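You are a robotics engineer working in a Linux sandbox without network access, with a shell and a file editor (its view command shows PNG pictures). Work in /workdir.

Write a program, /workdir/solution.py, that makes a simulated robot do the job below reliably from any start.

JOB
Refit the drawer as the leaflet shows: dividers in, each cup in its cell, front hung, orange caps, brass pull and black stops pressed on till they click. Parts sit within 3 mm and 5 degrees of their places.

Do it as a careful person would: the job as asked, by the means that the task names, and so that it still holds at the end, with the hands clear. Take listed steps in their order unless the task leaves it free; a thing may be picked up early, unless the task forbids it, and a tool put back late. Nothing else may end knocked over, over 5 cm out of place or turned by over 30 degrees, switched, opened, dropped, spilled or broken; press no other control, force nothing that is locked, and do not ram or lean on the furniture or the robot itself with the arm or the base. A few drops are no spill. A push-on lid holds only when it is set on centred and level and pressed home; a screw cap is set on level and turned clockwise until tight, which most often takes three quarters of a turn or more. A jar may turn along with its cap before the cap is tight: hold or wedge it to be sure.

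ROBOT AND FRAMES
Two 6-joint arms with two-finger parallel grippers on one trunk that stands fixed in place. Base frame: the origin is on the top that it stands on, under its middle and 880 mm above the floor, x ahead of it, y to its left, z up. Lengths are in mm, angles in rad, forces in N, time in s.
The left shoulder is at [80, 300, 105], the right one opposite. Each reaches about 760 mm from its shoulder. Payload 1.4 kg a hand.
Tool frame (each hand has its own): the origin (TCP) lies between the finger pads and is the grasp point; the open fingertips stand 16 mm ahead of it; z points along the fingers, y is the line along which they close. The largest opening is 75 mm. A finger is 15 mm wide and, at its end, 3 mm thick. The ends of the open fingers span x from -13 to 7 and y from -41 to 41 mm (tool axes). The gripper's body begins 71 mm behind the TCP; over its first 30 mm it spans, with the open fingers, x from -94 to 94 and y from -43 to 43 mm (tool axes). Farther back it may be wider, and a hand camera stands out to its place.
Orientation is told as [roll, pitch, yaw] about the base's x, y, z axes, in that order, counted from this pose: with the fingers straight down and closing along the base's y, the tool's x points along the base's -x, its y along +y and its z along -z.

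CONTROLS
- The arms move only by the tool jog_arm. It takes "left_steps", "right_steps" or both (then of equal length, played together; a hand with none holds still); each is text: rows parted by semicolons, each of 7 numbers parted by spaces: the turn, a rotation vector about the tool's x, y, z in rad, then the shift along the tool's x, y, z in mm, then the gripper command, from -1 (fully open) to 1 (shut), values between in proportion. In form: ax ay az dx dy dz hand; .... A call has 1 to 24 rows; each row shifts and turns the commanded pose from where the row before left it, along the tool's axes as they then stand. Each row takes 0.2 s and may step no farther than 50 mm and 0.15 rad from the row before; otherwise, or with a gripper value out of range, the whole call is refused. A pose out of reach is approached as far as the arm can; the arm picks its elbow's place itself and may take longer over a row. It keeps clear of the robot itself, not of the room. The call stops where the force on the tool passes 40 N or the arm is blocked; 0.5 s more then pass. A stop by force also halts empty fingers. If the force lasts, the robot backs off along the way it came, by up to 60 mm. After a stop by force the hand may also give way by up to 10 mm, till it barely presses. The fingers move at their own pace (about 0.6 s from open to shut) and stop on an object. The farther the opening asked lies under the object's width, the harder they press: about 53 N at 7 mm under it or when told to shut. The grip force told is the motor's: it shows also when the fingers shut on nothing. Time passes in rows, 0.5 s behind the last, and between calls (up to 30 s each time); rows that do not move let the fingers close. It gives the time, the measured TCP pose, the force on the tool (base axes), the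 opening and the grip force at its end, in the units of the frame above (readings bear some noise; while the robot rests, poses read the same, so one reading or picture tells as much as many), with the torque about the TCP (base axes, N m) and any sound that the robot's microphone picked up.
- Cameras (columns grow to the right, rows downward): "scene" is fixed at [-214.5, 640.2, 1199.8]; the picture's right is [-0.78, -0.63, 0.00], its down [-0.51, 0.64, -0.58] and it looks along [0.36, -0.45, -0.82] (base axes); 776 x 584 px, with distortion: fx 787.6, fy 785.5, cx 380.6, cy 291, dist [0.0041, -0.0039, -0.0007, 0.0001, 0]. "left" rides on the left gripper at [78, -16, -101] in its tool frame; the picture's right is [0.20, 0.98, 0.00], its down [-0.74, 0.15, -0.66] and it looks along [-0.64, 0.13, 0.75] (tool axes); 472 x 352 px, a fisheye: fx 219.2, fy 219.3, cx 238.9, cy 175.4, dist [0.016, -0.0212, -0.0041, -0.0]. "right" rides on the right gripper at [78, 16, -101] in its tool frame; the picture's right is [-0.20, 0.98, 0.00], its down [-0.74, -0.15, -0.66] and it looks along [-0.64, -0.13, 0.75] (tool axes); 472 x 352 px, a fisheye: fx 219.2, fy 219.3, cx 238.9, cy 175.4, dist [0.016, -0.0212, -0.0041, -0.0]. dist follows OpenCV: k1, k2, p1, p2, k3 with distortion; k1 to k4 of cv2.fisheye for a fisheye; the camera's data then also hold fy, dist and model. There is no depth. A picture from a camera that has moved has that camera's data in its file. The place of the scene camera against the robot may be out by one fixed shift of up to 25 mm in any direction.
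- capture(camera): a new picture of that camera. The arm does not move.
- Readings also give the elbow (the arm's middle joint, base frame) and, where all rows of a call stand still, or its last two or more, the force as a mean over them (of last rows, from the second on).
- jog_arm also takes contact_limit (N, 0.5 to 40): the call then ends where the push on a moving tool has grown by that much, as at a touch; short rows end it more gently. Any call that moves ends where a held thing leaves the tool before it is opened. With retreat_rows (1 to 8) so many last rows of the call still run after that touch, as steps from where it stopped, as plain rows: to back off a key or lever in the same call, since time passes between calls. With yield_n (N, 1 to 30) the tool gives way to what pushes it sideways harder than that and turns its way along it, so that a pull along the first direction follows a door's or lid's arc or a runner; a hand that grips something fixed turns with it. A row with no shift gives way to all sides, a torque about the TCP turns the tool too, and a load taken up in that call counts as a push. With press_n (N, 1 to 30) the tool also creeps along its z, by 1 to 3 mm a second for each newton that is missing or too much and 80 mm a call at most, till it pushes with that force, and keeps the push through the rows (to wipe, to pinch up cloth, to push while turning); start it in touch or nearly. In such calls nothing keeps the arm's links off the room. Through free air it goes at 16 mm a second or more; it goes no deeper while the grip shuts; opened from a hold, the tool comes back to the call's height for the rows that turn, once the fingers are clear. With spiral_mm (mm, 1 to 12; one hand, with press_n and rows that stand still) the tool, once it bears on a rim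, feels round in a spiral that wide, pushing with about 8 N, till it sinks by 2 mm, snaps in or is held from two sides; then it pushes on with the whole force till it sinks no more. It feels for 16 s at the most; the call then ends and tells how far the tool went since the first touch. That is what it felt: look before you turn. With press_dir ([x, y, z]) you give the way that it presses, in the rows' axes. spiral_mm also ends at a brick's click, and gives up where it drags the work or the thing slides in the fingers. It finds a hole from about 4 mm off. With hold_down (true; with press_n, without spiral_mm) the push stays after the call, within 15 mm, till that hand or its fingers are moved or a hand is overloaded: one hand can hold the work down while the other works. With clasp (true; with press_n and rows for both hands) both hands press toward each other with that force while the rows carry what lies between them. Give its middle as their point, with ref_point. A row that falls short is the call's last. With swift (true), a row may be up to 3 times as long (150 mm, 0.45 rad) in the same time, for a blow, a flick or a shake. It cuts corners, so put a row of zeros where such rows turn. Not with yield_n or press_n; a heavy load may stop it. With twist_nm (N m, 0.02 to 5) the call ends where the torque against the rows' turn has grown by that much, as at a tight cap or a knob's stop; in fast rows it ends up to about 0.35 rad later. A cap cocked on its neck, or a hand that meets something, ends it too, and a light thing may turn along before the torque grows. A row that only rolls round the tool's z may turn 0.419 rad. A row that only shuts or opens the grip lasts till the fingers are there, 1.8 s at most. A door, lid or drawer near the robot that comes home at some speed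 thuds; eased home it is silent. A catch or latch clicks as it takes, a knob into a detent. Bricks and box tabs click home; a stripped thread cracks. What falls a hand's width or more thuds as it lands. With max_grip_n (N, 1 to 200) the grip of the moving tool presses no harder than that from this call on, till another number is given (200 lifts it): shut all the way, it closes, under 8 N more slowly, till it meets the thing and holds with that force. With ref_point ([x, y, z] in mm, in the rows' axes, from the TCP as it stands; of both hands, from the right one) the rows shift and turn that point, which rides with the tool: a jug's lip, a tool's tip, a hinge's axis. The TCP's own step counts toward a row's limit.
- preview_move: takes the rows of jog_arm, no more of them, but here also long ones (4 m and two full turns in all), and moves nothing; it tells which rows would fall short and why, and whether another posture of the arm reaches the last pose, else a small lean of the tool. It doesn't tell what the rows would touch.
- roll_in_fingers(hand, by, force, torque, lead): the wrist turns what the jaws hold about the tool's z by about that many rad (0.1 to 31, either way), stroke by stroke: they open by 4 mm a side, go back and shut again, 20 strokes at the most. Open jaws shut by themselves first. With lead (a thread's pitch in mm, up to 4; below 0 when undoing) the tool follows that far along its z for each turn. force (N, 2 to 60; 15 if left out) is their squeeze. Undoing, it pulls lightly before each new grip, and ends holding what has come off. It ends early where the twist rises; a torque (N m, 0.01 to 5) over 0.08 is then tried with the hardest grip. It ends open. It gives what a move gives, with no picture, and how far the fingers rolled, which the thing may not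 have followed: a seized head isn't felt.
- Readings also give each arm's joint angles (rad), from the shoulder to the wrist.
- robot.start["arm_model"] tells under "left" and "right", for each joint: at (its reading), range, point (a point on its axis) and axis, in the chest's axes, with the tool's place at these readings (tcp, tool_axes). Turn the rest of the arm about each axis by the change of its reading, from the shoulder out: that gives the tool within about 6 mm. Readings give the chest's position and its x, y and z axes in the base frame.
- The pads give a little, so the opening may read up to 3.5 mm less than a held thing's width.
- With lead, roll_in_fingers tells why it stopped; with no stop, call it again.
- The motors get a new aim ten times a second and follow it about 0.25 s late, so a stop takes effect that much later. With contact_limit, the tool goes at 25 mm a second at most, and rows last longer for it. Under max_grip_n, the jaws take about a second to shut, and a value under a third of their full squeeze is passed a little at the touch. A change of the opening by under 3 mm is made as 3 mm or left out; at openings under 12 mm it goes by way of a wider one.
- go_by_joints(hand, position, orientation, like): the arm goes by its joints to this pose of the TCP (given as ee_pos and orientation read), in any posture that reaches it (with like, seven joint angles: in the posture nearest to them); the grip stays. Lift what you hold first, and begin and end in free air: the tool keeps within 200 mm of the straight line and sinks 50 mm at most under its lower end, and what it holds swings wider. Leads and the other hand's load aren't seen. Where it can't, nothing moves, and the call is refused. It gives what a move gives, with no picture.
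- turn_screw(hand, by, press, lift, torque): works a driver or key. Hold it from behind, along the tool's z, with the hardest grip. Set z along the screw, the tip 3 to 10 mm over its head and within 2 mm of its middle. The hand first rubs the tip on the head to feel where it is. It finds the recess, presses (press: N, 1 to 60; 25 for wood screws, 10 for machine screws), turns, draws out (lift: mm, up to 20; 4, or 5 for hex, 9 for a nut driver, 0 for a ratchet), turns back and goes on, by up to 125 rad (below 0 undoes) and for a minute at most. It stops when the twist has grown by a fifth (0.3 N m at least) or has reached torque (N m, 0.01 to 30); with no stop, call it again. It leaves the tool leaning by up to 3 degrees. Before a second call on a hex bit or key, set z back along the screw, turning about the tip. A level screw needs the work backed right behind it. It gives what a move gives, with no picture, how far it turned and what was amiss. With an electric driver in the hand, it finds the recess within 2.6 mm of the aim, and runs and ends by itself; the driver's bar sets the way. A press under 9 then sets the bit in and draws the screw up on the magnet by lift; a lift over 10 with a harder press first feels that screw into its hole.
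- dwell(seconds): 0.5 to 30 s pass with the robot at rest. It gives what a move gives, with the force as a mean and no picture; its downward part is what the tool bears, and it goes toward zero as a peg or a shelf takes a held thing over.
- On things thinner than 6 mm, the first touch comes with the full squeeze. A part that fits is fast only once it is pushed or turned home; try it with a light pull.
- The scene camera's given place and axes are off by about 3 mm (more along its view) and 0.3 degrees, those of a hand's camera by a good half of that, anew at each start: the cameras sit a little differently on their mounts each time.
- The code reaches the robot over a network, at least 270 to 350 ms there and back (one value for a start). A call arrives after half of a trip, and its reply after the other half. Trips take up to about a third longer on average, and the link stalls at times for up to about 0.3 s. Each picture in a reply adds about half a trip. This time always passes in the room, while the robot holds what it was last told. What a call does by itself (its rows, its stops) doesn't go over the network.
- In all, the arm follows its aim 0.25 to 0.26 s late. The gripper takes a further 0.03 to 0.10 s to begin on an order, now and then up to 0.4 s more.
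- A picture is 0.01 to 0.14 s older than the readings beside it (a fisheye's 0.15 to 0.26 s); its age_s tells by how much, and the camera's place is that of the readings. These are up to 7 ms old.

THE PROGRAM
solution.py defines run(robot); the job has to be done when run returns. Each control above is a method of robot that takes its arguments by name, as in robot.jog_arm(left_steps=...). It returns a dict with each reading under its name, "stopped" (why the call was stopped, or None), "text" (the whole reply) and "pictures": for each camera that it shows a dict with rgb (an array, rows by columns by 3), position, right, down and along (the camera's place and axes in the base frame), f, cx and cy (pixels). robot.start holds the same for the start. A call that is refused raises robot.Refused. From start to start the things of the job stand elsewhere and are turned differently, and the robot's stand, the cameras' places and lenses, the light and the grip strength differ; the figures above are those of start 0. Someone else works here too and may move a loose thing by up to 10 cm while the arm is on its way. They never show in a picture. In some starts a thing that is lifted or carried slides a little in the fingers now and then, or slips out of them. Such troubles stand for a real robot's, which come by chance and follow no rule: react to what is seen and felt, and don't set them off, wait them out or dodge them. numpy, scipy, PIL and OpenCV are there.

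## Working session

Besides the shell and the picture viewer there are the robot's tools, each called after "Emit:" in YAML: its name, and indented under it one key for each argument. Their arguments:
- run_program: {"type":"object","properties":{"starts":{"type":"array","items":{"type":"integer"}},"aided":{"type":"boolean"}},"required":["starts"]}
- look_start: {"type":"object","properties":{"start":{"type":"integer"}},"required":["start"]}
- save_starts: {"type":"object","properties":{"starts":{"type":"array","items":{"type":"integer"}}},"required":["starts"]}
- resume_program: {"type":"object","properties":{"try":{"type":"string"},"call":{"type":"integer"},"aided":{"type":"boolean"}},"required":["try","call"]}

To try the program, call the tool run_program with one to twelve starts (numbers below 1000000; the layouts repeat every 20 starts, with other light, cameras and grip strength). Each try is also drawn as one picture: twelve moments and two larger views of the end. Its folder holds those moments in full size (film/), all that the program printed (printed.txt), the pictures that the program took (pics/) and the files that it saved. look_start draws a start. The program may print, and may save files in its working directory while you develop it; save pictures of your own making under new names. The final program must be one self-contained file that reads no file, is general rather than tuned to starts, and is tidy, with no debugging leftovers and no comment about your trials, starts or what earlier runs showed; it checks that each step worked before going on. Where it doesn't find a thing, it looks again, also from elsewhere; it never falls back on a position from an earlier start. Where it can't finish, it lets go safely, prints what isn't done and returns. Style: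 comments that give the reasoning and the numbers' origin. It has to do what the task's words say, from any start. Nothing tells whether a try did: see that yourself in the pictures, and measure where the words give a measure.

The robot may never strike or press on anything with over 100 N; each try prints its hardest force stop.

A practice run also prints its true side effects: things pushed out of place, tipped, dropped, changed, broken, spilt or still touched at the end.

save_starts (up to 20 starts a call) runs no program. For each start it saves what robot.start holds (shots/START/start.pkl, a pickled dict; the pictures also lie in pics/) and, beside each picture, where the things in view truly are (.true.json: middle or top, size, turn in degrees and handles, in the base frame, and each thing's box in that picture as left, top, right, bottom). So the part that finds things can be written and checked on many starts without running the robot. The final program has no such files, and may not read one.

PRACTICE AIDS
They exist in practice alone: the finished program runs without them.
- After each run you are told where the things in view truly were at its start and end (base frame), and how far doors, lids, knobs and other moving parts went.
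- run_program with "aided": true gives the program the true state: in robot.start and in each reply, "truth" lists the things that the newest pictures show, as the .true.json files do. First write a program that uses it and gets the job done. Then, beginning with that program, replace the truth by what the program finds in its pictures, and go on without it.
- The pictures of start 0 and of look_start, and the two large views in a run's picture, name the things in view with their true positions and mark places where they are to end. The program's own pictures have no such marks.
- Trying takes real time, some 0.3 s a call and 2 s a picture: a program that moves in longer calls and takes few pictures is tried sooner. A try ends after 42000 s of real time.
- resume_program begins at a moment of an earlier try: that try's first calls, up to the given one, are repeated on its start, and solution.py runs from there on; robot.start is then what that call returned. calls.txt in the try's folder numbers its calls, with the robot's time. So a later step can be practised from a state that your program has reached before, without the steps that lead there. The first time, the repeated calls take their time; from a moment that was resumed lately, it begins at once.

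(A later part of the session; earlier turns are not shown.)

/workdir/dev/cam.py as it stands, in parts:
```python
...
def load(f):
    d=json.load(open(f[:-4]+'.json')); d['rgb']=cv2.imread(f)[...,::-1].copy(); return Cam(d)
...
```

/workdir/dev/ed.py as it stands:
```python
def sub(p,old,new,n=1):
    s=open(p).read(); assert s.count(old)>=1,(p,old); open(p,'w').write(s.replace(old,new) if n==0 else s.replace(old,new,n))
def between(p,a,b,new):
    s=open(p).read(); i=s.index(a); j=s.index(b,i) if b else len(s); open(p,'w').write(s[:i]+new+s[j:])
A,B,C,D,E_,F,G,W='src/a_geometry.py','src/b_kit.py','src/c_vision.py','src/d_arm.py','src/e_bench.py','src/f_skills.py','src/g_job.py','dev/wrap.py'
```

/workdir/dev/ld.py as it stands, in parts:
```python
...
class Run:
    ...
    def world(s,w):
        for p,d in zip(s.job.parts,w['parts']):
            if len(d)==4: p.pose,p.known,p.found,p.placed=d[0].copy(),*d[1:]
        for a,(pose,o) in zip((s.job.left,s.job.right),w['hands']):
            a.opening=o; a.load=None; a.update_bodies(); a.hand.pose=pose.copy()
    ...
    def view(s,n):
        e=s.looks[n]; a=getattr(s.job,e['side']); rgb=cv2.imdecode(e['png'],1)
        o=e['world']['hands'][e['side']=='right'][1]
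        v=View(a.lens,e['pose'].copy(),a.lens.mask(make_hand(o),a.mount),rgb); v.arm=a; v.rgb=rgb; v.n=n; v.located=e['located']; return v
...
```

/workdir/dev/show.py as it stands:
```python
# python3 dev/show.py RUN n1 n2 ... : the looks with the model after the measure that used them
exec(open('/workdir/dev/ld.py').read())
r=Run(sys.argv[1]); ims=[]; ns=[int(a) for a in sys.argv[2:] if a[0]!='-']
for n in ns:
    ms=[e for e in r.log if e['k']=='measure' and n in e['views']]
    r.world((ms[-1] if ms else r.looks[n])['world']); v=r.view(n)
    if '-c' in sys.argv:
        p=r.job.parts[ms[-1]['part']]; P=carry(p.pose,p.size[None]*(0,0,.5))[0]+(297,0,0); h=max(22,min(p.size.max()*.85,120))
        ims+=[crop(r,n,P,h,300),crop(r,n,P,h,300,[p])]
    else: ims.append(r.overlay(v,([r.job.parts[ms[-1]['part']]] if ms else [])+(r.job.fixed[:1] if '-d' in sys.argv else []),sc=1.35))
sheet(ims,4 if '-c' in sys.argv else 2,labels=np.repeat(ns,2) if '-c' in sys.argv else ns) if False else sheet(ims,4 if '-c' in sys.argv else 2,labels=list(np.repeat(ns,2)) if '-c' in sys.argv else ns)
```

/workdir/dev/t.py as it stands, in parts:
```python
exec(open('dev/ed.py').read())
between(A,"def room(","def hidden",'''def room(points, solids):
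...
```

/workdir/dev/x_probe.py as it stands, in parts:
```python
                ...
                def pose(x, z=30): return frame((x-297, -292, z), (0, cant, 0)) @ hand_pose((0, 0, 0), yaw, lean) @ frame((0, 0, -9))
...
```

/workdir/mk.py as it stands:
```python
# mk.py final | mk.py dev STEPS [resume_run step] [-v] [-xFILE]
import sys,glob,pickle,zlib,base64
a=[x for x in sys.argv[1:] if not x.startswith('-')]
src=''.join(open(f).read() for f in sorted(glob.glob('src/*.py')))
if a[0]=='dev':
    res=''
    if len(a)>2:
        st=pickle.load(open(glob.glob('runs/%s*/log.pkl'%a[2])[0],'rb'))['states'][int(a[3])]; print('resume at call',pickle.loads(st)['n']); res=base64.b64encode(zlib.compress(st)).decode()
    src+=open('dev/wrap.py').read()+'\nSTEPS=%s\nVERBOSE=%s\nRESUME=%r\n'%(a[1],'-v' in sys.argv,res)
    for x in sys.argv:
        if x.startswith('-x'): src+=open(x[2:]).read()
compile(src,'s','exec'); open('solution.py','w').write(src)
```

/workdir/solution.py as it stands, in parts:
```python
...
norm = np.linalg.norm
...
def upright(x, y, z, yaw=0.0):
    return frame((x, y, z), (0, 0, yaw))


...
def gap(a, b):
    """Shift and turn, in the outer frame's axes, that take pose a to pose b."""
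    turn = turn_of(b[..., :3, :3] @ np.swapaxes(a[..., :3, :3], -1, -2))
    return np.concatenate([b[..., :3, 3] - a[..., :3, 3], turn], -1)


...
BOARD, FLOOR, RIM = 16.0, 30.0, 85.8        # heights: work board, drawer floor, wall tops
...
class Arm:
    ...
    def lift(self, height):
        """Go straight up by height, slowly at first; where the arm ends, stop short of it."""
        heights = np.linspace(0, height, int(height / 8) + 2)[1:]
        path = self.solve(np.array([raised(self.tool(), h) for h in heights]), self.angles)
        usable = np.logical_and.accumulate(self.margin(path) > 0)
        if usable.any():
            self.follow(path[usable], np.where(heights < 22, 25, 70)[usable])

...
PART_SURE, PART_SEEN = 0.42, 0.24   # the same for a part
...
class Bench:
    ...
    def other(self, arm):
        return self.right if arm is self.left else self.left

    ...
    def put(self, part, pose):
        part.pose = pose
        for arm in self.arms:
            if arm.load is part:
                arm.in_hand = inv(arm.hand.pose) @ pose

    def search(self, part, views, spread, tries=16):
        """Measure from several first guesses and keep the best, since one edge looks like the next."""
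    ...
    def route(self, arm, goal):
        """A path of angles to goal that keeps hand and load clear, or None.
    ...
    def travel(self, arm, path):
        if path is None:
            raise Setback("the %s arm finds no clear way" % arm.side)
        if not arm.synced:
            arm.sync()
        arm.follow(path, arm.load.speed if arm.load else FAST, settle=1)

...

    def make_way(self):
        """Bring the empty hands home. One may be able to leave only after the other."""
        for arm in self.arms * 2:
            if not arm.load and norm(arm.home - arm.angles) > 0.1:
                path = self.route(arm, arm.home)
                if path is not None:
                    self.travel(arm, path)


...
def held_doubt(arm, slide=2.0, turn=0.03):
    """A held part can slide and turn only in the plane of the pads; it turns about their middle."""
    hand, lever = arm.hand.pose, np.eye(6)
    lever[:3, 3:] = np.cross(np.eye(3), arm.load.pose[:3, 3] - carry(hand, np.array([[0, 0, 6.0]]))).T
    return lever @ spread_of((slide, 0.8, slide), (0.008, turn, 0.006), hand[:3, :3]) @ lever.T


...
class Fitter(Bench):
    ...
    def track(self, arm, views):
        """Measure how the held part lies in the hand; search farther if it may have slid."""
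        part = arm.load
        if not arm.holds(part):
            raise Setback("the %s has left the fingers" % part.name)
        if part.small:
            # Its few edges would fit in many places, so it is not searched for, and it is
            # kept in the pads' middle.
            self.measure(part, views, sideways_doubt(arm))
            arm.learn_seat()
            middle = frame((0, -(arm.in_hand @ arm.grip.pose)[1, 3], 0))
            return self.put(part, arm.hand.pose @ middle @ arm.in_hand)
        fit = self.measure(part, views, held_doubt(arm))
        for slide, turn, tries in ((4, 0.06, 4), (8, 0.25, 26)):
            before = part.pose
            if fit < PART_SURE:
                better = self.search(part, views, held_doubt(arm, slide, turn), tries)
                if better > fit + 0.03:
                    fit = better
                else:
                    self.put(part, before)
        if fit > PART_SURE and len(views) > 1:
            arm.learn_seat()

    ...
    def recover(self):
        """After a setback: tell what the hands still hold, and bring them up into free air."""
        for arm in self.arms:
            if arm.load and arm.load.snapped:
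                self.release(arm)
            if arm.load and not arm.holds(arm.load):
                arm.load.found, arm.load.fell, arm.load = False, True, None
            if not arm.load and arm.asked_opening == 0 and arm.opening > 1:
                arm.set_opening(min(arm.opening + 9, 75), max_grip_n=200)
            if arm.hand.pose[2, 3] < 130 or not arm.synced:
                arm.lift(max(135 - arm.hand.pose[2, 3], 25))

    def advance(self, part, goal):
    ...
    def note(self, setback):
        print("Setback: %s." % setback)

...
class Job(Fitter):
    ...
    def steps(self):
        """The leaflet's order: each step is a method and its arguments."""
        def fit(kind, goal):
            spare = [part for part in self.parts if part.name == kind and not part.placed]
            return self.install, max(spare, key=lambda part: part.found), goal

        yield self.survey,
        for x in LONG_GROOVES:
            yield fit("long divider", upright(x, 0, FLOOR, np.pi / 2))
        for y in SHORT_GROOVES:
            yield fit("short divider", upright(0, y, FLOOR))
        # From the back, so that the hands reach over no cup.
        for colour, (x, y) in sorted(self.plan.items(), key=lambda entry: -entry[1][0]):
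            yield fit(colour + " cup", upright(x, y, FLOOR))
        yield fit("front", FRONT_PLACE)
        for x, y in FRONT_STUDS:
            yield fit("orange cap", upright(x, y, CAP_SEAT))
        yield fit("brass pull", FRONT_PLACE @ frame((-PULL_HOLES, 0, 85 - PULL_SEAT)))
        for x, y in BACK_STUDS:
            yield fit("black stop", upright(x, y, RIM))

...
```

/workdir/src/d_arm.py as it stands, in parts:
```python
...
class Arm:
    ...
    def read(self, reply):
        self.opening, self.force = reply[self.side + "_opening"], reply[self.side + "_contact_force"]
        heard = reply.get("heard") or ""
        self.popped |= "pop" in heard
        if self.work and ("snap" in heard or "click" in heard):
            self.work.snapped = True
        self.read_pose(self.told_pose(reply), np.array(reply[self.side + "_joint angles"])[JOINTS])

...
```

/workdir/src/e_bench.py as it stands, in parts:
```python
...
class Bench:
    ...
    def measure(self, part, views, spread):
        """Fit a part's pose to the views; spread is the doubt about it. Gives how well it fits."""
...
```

```bash
cd /workdir; cat > dev/t42.py <<'E'
# evidence before/after wide jumps
exec(open('/workdir/dev/ld.py').read())
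rows=pickle.load(open('v/t40.pkl','rb')); last=None
for r in rows:
    if not (r[7] and (r[8]>3 or r[9]>3)): continue
    if r[0]!=last: R=Run(r[0]); last=r[0]
    sp={'s1':.06,'s2':.25}[r[3]]
    e=[e for e in R.log if e['k']=='measure' and e['n']==r[1] and round(np.linalg.eigvalsh(e['spread'][3:,3:]).max()**.5,2)==sp][0]
    R.world(e['world']); p=R.job.parts[e['part']]; vs=[R.view(n) for n in e['views']]; out=[]
    for T in (e['before'],e['after']):
        p.pose=T.copy(); f=R.job.measure(p,vs,e['spread']/400); out+=[f,p.evidence]
    eb=r[10][0]+r[10][1]*.7; ea=r[11][0]+r[11][1]*.7
    print(r[0][:12],r[1],r[2][:7],r[3],r[4],'mv %2.0f %2.0f'%(r[8],r[9]),'fit %.2f %.2f ev %5.1f %5.1f'%(out[0],out[2],out[1],out[3]),'err %2.0f -> %2.0f'%(eb,ea),'+' if ea<eb-1.5 else '-' if ea>eb+1.5 else '')
E
OMP_NUM_THREADS=1 python3 dev/t42.py | grep -v "front\|divi\|long d\|short d"
```

```text
029_start91 440 yellow  s2 2 mv 29 33 fit 0.37 0.28 ev   5.7   0.5 err  2 -> 44 -
029_start91 447 yellow  s1 2 mv  5  0 fit 0.24 0.30 ev  -1.2   1.7 err 45 -> 45 
029_start91 453 yellow  s2 2 mv 15  1 fit 0.27 0.25 ev   0.4  -0.9 err 45 -> 48 -
029_start91 499 yellow  s1 1 mv  3  3 fit 0.20 0.25 ev  -1.3   0.5 err 48 -> 48 
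029_start91 499 yellow  s2 1 mv 10  7 fit 0.24 0.30 ev   0.1   1.8 err 48 -> 46 
029_start91 507 yellow  s2 2 mv 29 26 fit 0.16 0.37 ev  -4.5   5.0 err 46 ->  8 +
033_start100 454 white c s2 2 mv 21 18 fit 0.31 0.45 ev   3.0   8.7 err 26 ->  3 +
033_start101 423 white c s1 1 mv  4  0 fit 0.39 0.48 ev   3.4   5.7 err  4 ->  3 
034_start108 489 white c s2 2 mv 25 21 fit 0.22 0.37 ev  -1.9   5.9 err 31 ->  3 +
034_start118 477 white c s2 2 mv 19 26 fit 0.42 0.47 ev   7.5   5.9 err  3 -> 28 -
034_start118 482 white c s1 2 mv  3  0 fit 0.38 0.42 ev   3.0   3.9 err 15 -> 15 
034_start118 492 white c s1 2 mv  7  0 fit 0.30 0.42 ev   1.3   4.3 err 12 -> 14 -
034_start118 492 white c s2 2 mv 14  1 fit 0.42 0.43 ev   4.3   5.9 err 14 ->  2 +
034_start118 570 white c s1 2 mv  4  0 fit 0.42 0.51 ev   5.4   7.1 err  3 ->  6 -
034_start118 624 white c s2 2 mv 17 22 fit 0.32 0.42 ev   3.6   5.0 err  1 -> 28 -
034_start118 637 white c s1 2 mv 17  4 fit 0.13 0.31 ev  -5.5   2.5 err 33 -> 29 +
034_start118 643 white c s2 2 mv 14 16 fit 0.33 0.48 ev   1.9   9.1 err 29 ->  1 +
034_start118 649 white c s2 2 mv 13 16 fit 0.37 0.40 ev   4.8   4.1 err  2 -> 20 -
034_start118 660 white c s2 2 mv 13 17 fit 0.34 0.40 ev   2.8   5.8 err 22 ->  3 +
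034_start118 669 white c s2 2 mv 14 17 fit 0.37 0.45 ev   5.0   5.4 err  2 -> 21 -
034_start118 683 white c s2 2 mv 18 24 fit 0.29 0.45 ev   1.2   7.9 err 30 ->  2 +
034_start118 690 white c s2 2 mv 22 24 fit 0.31 0.46 ev   2.9   5.8 err  2 -> 30 -
034_start118 702 white c s1 2 mv  5  0 fit 0.29 0.32 ev   1.2   2.2 err 33 -> 33 
034_start118 702 white c s2 2 mv 19 25 fit 0.32 0.41 ev   2.2   6.8 err 33 ->  3 +
034_start118 712 white c s2 2 mv 21 24 fit 0.40 0.42 ev   5.8   4.6 err  2 -> 30 -
034_start118 725 white c s1 2 mv  5  0 fit 0.24 0.30 ev  -0.5   1.5 err 35 -> 34 
034_start118 725 white c s2 2 mv 19 25 fit 0.30 0.41 ev   1.5   7.0 err 34 ->  3 +
034_start118 750 white c s1 1 mv  7  6 fit 0.17 0.30 ev  -1.4   1.5 err 11 ->  3 +
034_start119 455 white c s1 2 mv  5  3 fit 0.26 0.27 ev  -0.2   1.0 err 32 -> 30 +
034_start119 455 white c s2 2 mv 25 24 fit 0.27 0.41 ev   0.9   6.0 err 30 ->  3 +
034_start119 461 white c s1 2 mv  3  1 fit 0.44 0.48 ev   8.2   8.7 err  3 ->  4 
034_start119 471 white c s2 2 mv 19 17 fit 0.25 0.47 ev  -0.5   8.4 err 21 ->  3 +
```

```bash
cd /workdir; OMP_NUM_THREADS=1 python3 dev/t42.py | grep "front\|divi\|long d\|short d"; python3 dev/show.py 034_start118 623 624 -c
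```

```text
026_start74 515 front s2 2 mv  3  1 fit 0.33 0.38 ev  10.1  12.0 err  4 ->  1 +
026_start75 112 long di s1 1 mv  7  0 fit 0.38 0.47 ev   3.0   5.4 err 10 -> 11 
026_start75 212 short d s1 1 mv  8  1 fit 0.34 0.50 ev   3.1   5.8 err  8 ->  2 +
026_start75 568 front s1 1 mv  9  0 fit 0.41 0.48 ev  11.2  12.6 err  8 ->  9 
026_start76 64 long di s1 1 mv  4  2 fit 0.43 0.52 ev   6.3   6.9 err  1 ->  4 -
026_start78 656 front s2 1 mv 19 10 fit 0.30 0.35 ev   4.5   8.2 err 110 -> 95 +
026_start81 65 long di s1 1 mv  4  3 fit 0.40 0.46 ev   4.6   5.0 err  1 ->  3 -
026_start82 64 long di s1 1 mv  3  2 fit 0.39 0.47 ev   5.5   5.8 err  1 ->  4 -
026_start82 148 short d s1 1 mv  7  0 fit 0.36 0.47 ev   4.4   6.1 err  7 ->  1 +
026_start82 189 short d s1 1 mv  4  2 fit 0.27 0.35 ev   1.7   3.6 err  5 ->  2 +
026_start82 232 short d s1 1 mv  5  0 fit 0.31 0.38 ev   2.9   3.9 err  1 ->  5 -
026_start84 107 long di s1 1 mv  6  1 fit 0.30 0.46 ev   2.8   5.0 err  5 ->  4 
026_start84 243 short d s2 1 mv  5  4 fit 0.38 0.41 ev   3.1   3.7 err  1 ->  6 -
026_start84 286 short d s1 1 mv 10  1 fit 0.28 0.53 ev   3.0   7.0 err 11 ->  1 +
029_start88 248 long di s2 1 mv 20  0 fit 0.18 0.30 ev   1.6   3.7 err 48 -> 28 +
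029_start88 257 long di s1 2 mv  9  0 fit 0.28 0.34 ev   5.6   7.5 err 26 -> 17 +
029_start88 868 short d s1 1 mv  4  1 fit 0.38 0.45 ev   4.6   6.2 err  1 ->  5 -
029_start88 1112 short d s1 1 mv  6  0 fit 0.37 0.44 ev   5.0   6.4 err  4 ->  5 
029_start90 521 front s2 2 mv  4  0 fit 0.41 0.34 ev  16.2  13.2 err  3 ->  3 
029_start91 617 front s2 1 mv  3  2 fit 0.38 0.42 ev   7.7   8.2 err  1 ->  2 
029_start91 639 front s1 1 mv  3  0 fit 0.40 0.47 ev   8.4   8.6 err  1 ->  4 -
029_start94 190 short d s1 1 mv  6  0 fit 0.38 0.55 ev   3.3   6.8 err  9 ->  2 +
029_start95 487 front s1 1 mv  7  0 fit 0.38 0.51 ev   9.7  11.0 err  5 ->  8 -
033_start101 225 short d s1 1 mv  6  0 fit 0.33 0.45 ev   2.3   4.5 err 10 ->  4 +
033_start101 486 front s1 1 mv  9  0 fit 0.30 0.47 ev   6.7   7.9 err  7 -> 10 -
033_start102 280 short d s1 1 mv  6  1 fit 0.29 0.47 ev   1.9   5.5 err 13 ->  7 +
033_start104 241 long di s1 1 mv  5  1 fit 0.34 0.47 ev   4.3   6.6 err  7 ->  1 +
033_start104 625 front s1 1 mv  8  0 fit 0.45 0.58 ev  12.5  13.1 err  3 -> 10 -
033_start104 633 front s1 2 mv 10  0 fit 0.34 0.51 ev  19.1  26.8 err  9 ->  1 +
033_start112 542 front s2 1 mv  4  0 fit 0.41 0.47 ev   9.2   9.7 err  8 -> 10 -
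033_start99 498 front s1 1 mv 11  0 fit 0.39 0.49 ev  11.0  11.0 err  8 -> 10 -
034_start108 197 short d s1 1 mv  3  0 fit 0.42 0.44 ev   3.3   3.5 err  1 ->  3 -
034_start111 192 short d s1 1 mv  4  0 fit 0.39 0.43 ev   4.1   4.3 err  1 ->  3 -
034_start114 514 front s2 1 mv 13  1 fit 0.40 0.47 ev  10.0  11.3 err  9 -> 17 -
034_start114 522 front s1 2 mv 15  3 fit 0.28 0.38 ev   8.9  14.2 err 15 ->  6 +
034_start114 522 front s2 2 mv  5  2 fit 0.39 0.47 ev  14.4  20.7 err  6 ->  2 +
034_start117 511 front s1 1 mv  4  1 fit 0.35 0.43 ev   7.5   8.5 err  6 ->  9 -
034_start118 105 long di s1 1 mv  7  2 fit 0.35 0.42 ev   4.1   6.2 err  4 ->  5 -
034_start118 827 front s1 1 mv  4  1 fit 0.38 0.42 ev   7.6   8.0 err  2 ->  6 -
034_start118 848 front s1 1 mv 10  1 fit 0.31 0.37 ev   7.6   8.0 err  7 -> 12 -
034_start118 856 front s1 2 mv  9  0 fit 0.29 0.37 ev   9.9  10.3 err 13 ->  4 +
034_start118 859 front s2 2 mv  4  1 fit 0.32 0.36 ev   9.7  10.7 err  4 ->  2 +
```

```bash
cd /workdir; cat > dev/t43.py <<'E'
import pickle,glob,collections,numpy as np
np.set_printoptions(precision=1,suppress=True,linewidth=190)
rows=collections.defaultdict(list)
for dn in sorted(glob.glob('runs/029_*')+glob.glob('runs/03[34]_*')):
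    log=pickle.load(open(dn+'/log.pkl','rb'))['log']; prev=None
    for e in log:
        if e['k']!='follow' or not e['load']: continue
        ap=np.ndim(e['speed']) and e['speed'][0]==30
        if ap and not e['free'] and prev is not None and prev['free'] and np.ndim(prev['speed']) and prev['speed'][0]==30:
            rows[e['load'],e['side']].append(np.r_[prev['q1']-prev['aim'],e['q1']-e['aim']]*1e3)
        prev=e
for k,v in sorted(rows.items()):
    v=np.array(v); print(k,len(v),'align',np.median(v,0)[:6],'entry',np.median(v,0)[6:],'sd',v.std(0)[6:])
E
python3 dev/t43.py
```

```text
Traceback (most recent call last):
  File "/workdir/dev/t43.py", line 5, in <module>
    log=pickle.load(open(dn+'/log.pkl','rb'))['log']; prev=None
                    ~~~~^^^^^^^^^^^^^^^^^^^^
FileNotFoundError: [Errno 2] No such file or directory: 'runs/029_start89/log.pkl'
```

```bash
cd /workdir; sed -i "s#glob.glob('runs/029_\*')+glob.glob('runs/03\[34\]_\*')#glob.glob('runs/029_*/log.pkl')+glob.glob('runs/03[34]_*/log.pkl')#; s#open(dn+'/log.pkl'#open(dn#" dev/t43.py; python3 dev/t43.py
```

```text
('black stop', 'left') 51 align [ 0.  -2.4 -0.1 -0.1  0.4 -0.1] entry [-0.6 -7.8 -2.9  2.3  0.2 -1.3] sd [1.9 4.7 5.8 5.5 2.6 2.6]
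('black stop', 'right') 61 align [ 0.1 -0.6 -0.1  0.2  0.1 -0.3] entry [-1.  -9.8 -5.3  3.2  0.8 -1.5] sd [1.4 4.9 5.3 5.  2.2 2.5]
('blue cup', 'right') 34 align [-0.4 -1.4 -1.7  1.1 -2.1 -0.9] entry [-1.3  0.3  1.  -1.4  0.5 -0.6] sd [1.1 3.3 4.4 3.6 2.6 1.9]
('brass pull', 'right') 40 align [ 0.1 -2.1 -0.1 -0.4 -0.2 -0.3] entry [-0.2 -4.9 -0.3  1.1  0.9 -0.1] sd [1.3 4.1 4.6 3.8 2.4 2.3]
('front', 'right') 32 align [-0.   0.5  0.6 -1.4 -0.6  0.4] entry [ 1.6 -1.6  0.6  5.3 -7.6  0.3] sd [1.8 2.9 8.  7.9 3.5 3.6]
('long divider', 'left') 91 align [ 0.4  0.7 -0.9  0.4 -0.4  0.6] entry [ 0.9  2.  -2.7  2.1  1.9  0.8] sd [2.1 6.2 5.2 7.4 5.5 3.7]
('long divider', 'right') 1 align [-0.7  3.2  2.3 -2.8 -3.2  1. ] entry [-1.9 -9.5  3.5 -9.7 -5.   1. ] sd [0. 0. 0. 0. 0. 0.]
('orange cap', 'left') 40 align [-0.7 -1.2  0.3  0.9 -0.8 -0.8] entry [-0.4 -2.3 -0.9  0.7  1.5 -0.5] sd [2.4 7.6 6.6 6.3 3.4 3.7]
('orange cap', 'right') 33 align [-0.2 -1.9 -1.2 -1.2 -1.2  0.4] entry [-0.8  0.1  0.8 -0.1  0.1 -0.4] sd [2.3 3.7 6.1 5.4 2.4 2.8]
('red cup', 'right') 34 align [ 0.6 -2.1  2.2 -1.5  0.5 -0.5] entry [-0.8 -2.   1.7 -0.9  1.3 -0.1] sd [1.2 3.8 5.9 4.7 2.5 2.3]
('short divider', 'left') 158 align [ 0.4  1.7 -0.9 -0.5 -0.3  0.1] entry [-0.4  4.  -2.9  2.2 -2.2  0.8] sd [2.  6.1 6.  6.2 6.5 2.8]
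('short divider', 'right') 54 align [ 0.2  0.1  0.  -0.6 -0.8 -0.5] entry [ 0.8 -2.  -2.3 -1.   6.1  0.7] sd [1.6 3.4 3.1 3.7 4.8 2.4]
('white cup', 'left') 1 align [-0.1 -1.1  5.9 -4.8  3.4  3.3] entry [ 0.9 -1.7  3.3 -2.8  0.5  2.3] sd [0. 0. 0. 0. 0. 0.]
('white cup', 'right') 48 align [ 0.5 -0.8  0.6 -0.6 -0.9  1. ] entry [-0.8 -0.5  0.5 -0.6  1.  -1. ] sd [1.4 2.9 3.9 3.5 2.9 2.6]
('yellow cup', 'right') 35 align [ 0.6 -4.2  1.3 -0.1 -1.9 -0.7] entry [-1.1 -1.5  0.3 -1.4  0.5 -1. ] sd [1.8 3.6 4.2 3.3 2.1 1.9]
```

```bash
cd /workdir; cat > /tmp/p.py <<'E'
exec(open('dev/ed.py').read())
sub(F,'''            before = part.pose
            if fit < PART_SURE:
                better = self.search(part, views, held_doubt(arm, slide, turn), tries)
                if better > fit + 0.03:
                    fit = better
                else:
                    self.put(part, before)
''','''            before, evidence = part.pose, part.evidence
            if fit < PART_SURE:
                better = self.search(part, views, held_doubt(arm, slide, turn), tries)
                # A wrong pose may fit a larger share of fewer edges, so a long jump needs evidence.
                if better > fit + 0.03 and part.evidence > evidence + norm(gap(before, part.pose)[:3]) / 6:
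                    fit = better
                else:
                    self.put(part, before)
                    part.evidence = evidence
''')
sub(F,'''            if arm.hand.pose[2, 3] < 130 or not arm.synced:
                arm.lift(max(135 - arm.hand.pose[2, 3], 25))
''','''        for arm in [arm for arm in self.arms if not self.withdraw(arm)]:
            self.send_home(self.other(arm))     # it may be in the way
            self.withdraw(arm)

    def withdraw(self, arm):
        """Lift a hand that is low or was stopped. Gives False where it is stopped on the way."""
        try:
            if arm.hand.pose[2, 3] < 130 or not arm.synced:
                arm.lift(max(135 - arm.hand.pose[2, 3], 25))
        except Setback as setback:
            self.note(setback)
            return False
        return True
''')
sub(E_,'''    def make_way(self):
        """Bring the empty hands home. One may be able to leave only after the other."""
        for arm in self.arms * 2:
            if not arm.load and norm(arm.home - arm.angles) > 0.1:
                path = self.route(arm, arm.home)
                if path is not None:
                    self.travel(arm, path)
''','''    def send_home(self, arm):
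        """Bring a hand home, if it is empty and there is a way."""
        if not arm.load and norm(arm.home - arm.angles) > 0.1:
            path = self.route(arm, arm.home)
            if path is not None:
                self.travel(arm, path)

    def make_way(self):
        """Bring the empty hands home. One may be able to leave only after the other."""
        for arm in self.arms * 2:
            self.send_home(arm)
''')
sub(G,'''        # From the back, so that the hands reach over no cup.
''','''        # From the back, so that the hands reach over no cup. A held cup seems about 1 mm nearer
        # to the hand's camera than it is, and would catch on the divider behind its cell.
''')
sub(G,'upright(x, y, FLOOR))\n        yield fit("front"','upright(x - 0.8, y, FLOOR))\n        yield fit("front"')
E
python3 /tmp/p.py; python3 mk.py dev 'range(17)'; grep -n "x - 0.8" solution.py; for r in 108 111 118; do grep -n "stopped\|blocked" runs/034_start$r/out.txt | cut -c1-200; done
```

```text
2029:            yield fit(colour + " cup", upright(x - 0.8, y, FLOOR))
1144:[1218 1962s]     <jog_arm> stopped in row 4 (left hand): the force on the tool passed its limit at 40 N (the readings are from after the stop); the commanded pose is now the measured one heard: s
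1145:[1218 1962s] SETBACK the left arm stopped: stopped in row 4 (left hand): the force on the tool passed its limit at 40 N (the readings are from after the stop); the commanded pose is now the measu
690:[733 1342s]     <jog_arm> stopped in row 4 (left hand): the force on the tool passed its limit at 43 N (the readings are from after the stop); the commanded pose is now the measured one heard: sna
691:[733 1342s] SETBACK the left arm stopped: stopped in row 4 (left hand): the force on the tool passed its limit at 43 N (the readings are from after the stop); the commanded pose is now the measure
1002:[1096 1798s]     <jog_arm> stopped in row 4 (left hand): the arm was blocked (hand on something outside); the commanded pose is now the measured one stopped in row 4 (left hand): the arm was bloc
1003:[1096 1798s] SETBACK the left arm stopped: stopped in row 4 (left hand): the arm was blocked (hand on something outside); the commanded pose is now the measured one
1025:[1121 1855s]     <jog_arm> stopped in row 4 (left hand): the arm was blocked (hand on something outside); the commanded pose is now the measured one heard: snap | stopped in row 4 (left hand): th
1026:[1121 1855s] SETBACK the left arm stopped: stopped in row 4 (left hand): the arm was blocked (hand on something outside); the commanded pose is now the measured one
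1096:[1078 2158s]     <jog_arm> stopped in row 3 (left hand): the force on the tool passed its limit at 43 N (the readings are from after the stop); the commanded pose is now the measured one heard: s
1097:[1078 2158s] SETBACK the left arm stopped: stopped in row 3 (left hand): the force on the tool passed its limit at 43 N (the readings are from after the stop); the commanded pose is now the measu
1527:[1528 2759s]     <jog_arm> stopped in row 3 (left hand): the force on the tool passed its limit at 42 N (the readings are from after the stop); the commanded pose is now the measured one heard: s
1528:[1528 2759s] SETBACK the left arm stopped: stopped in row 3 (left hand): the force on the tool passed its limit at 42 N (the readings are from after the stop); the commanded pose is now the measu
```

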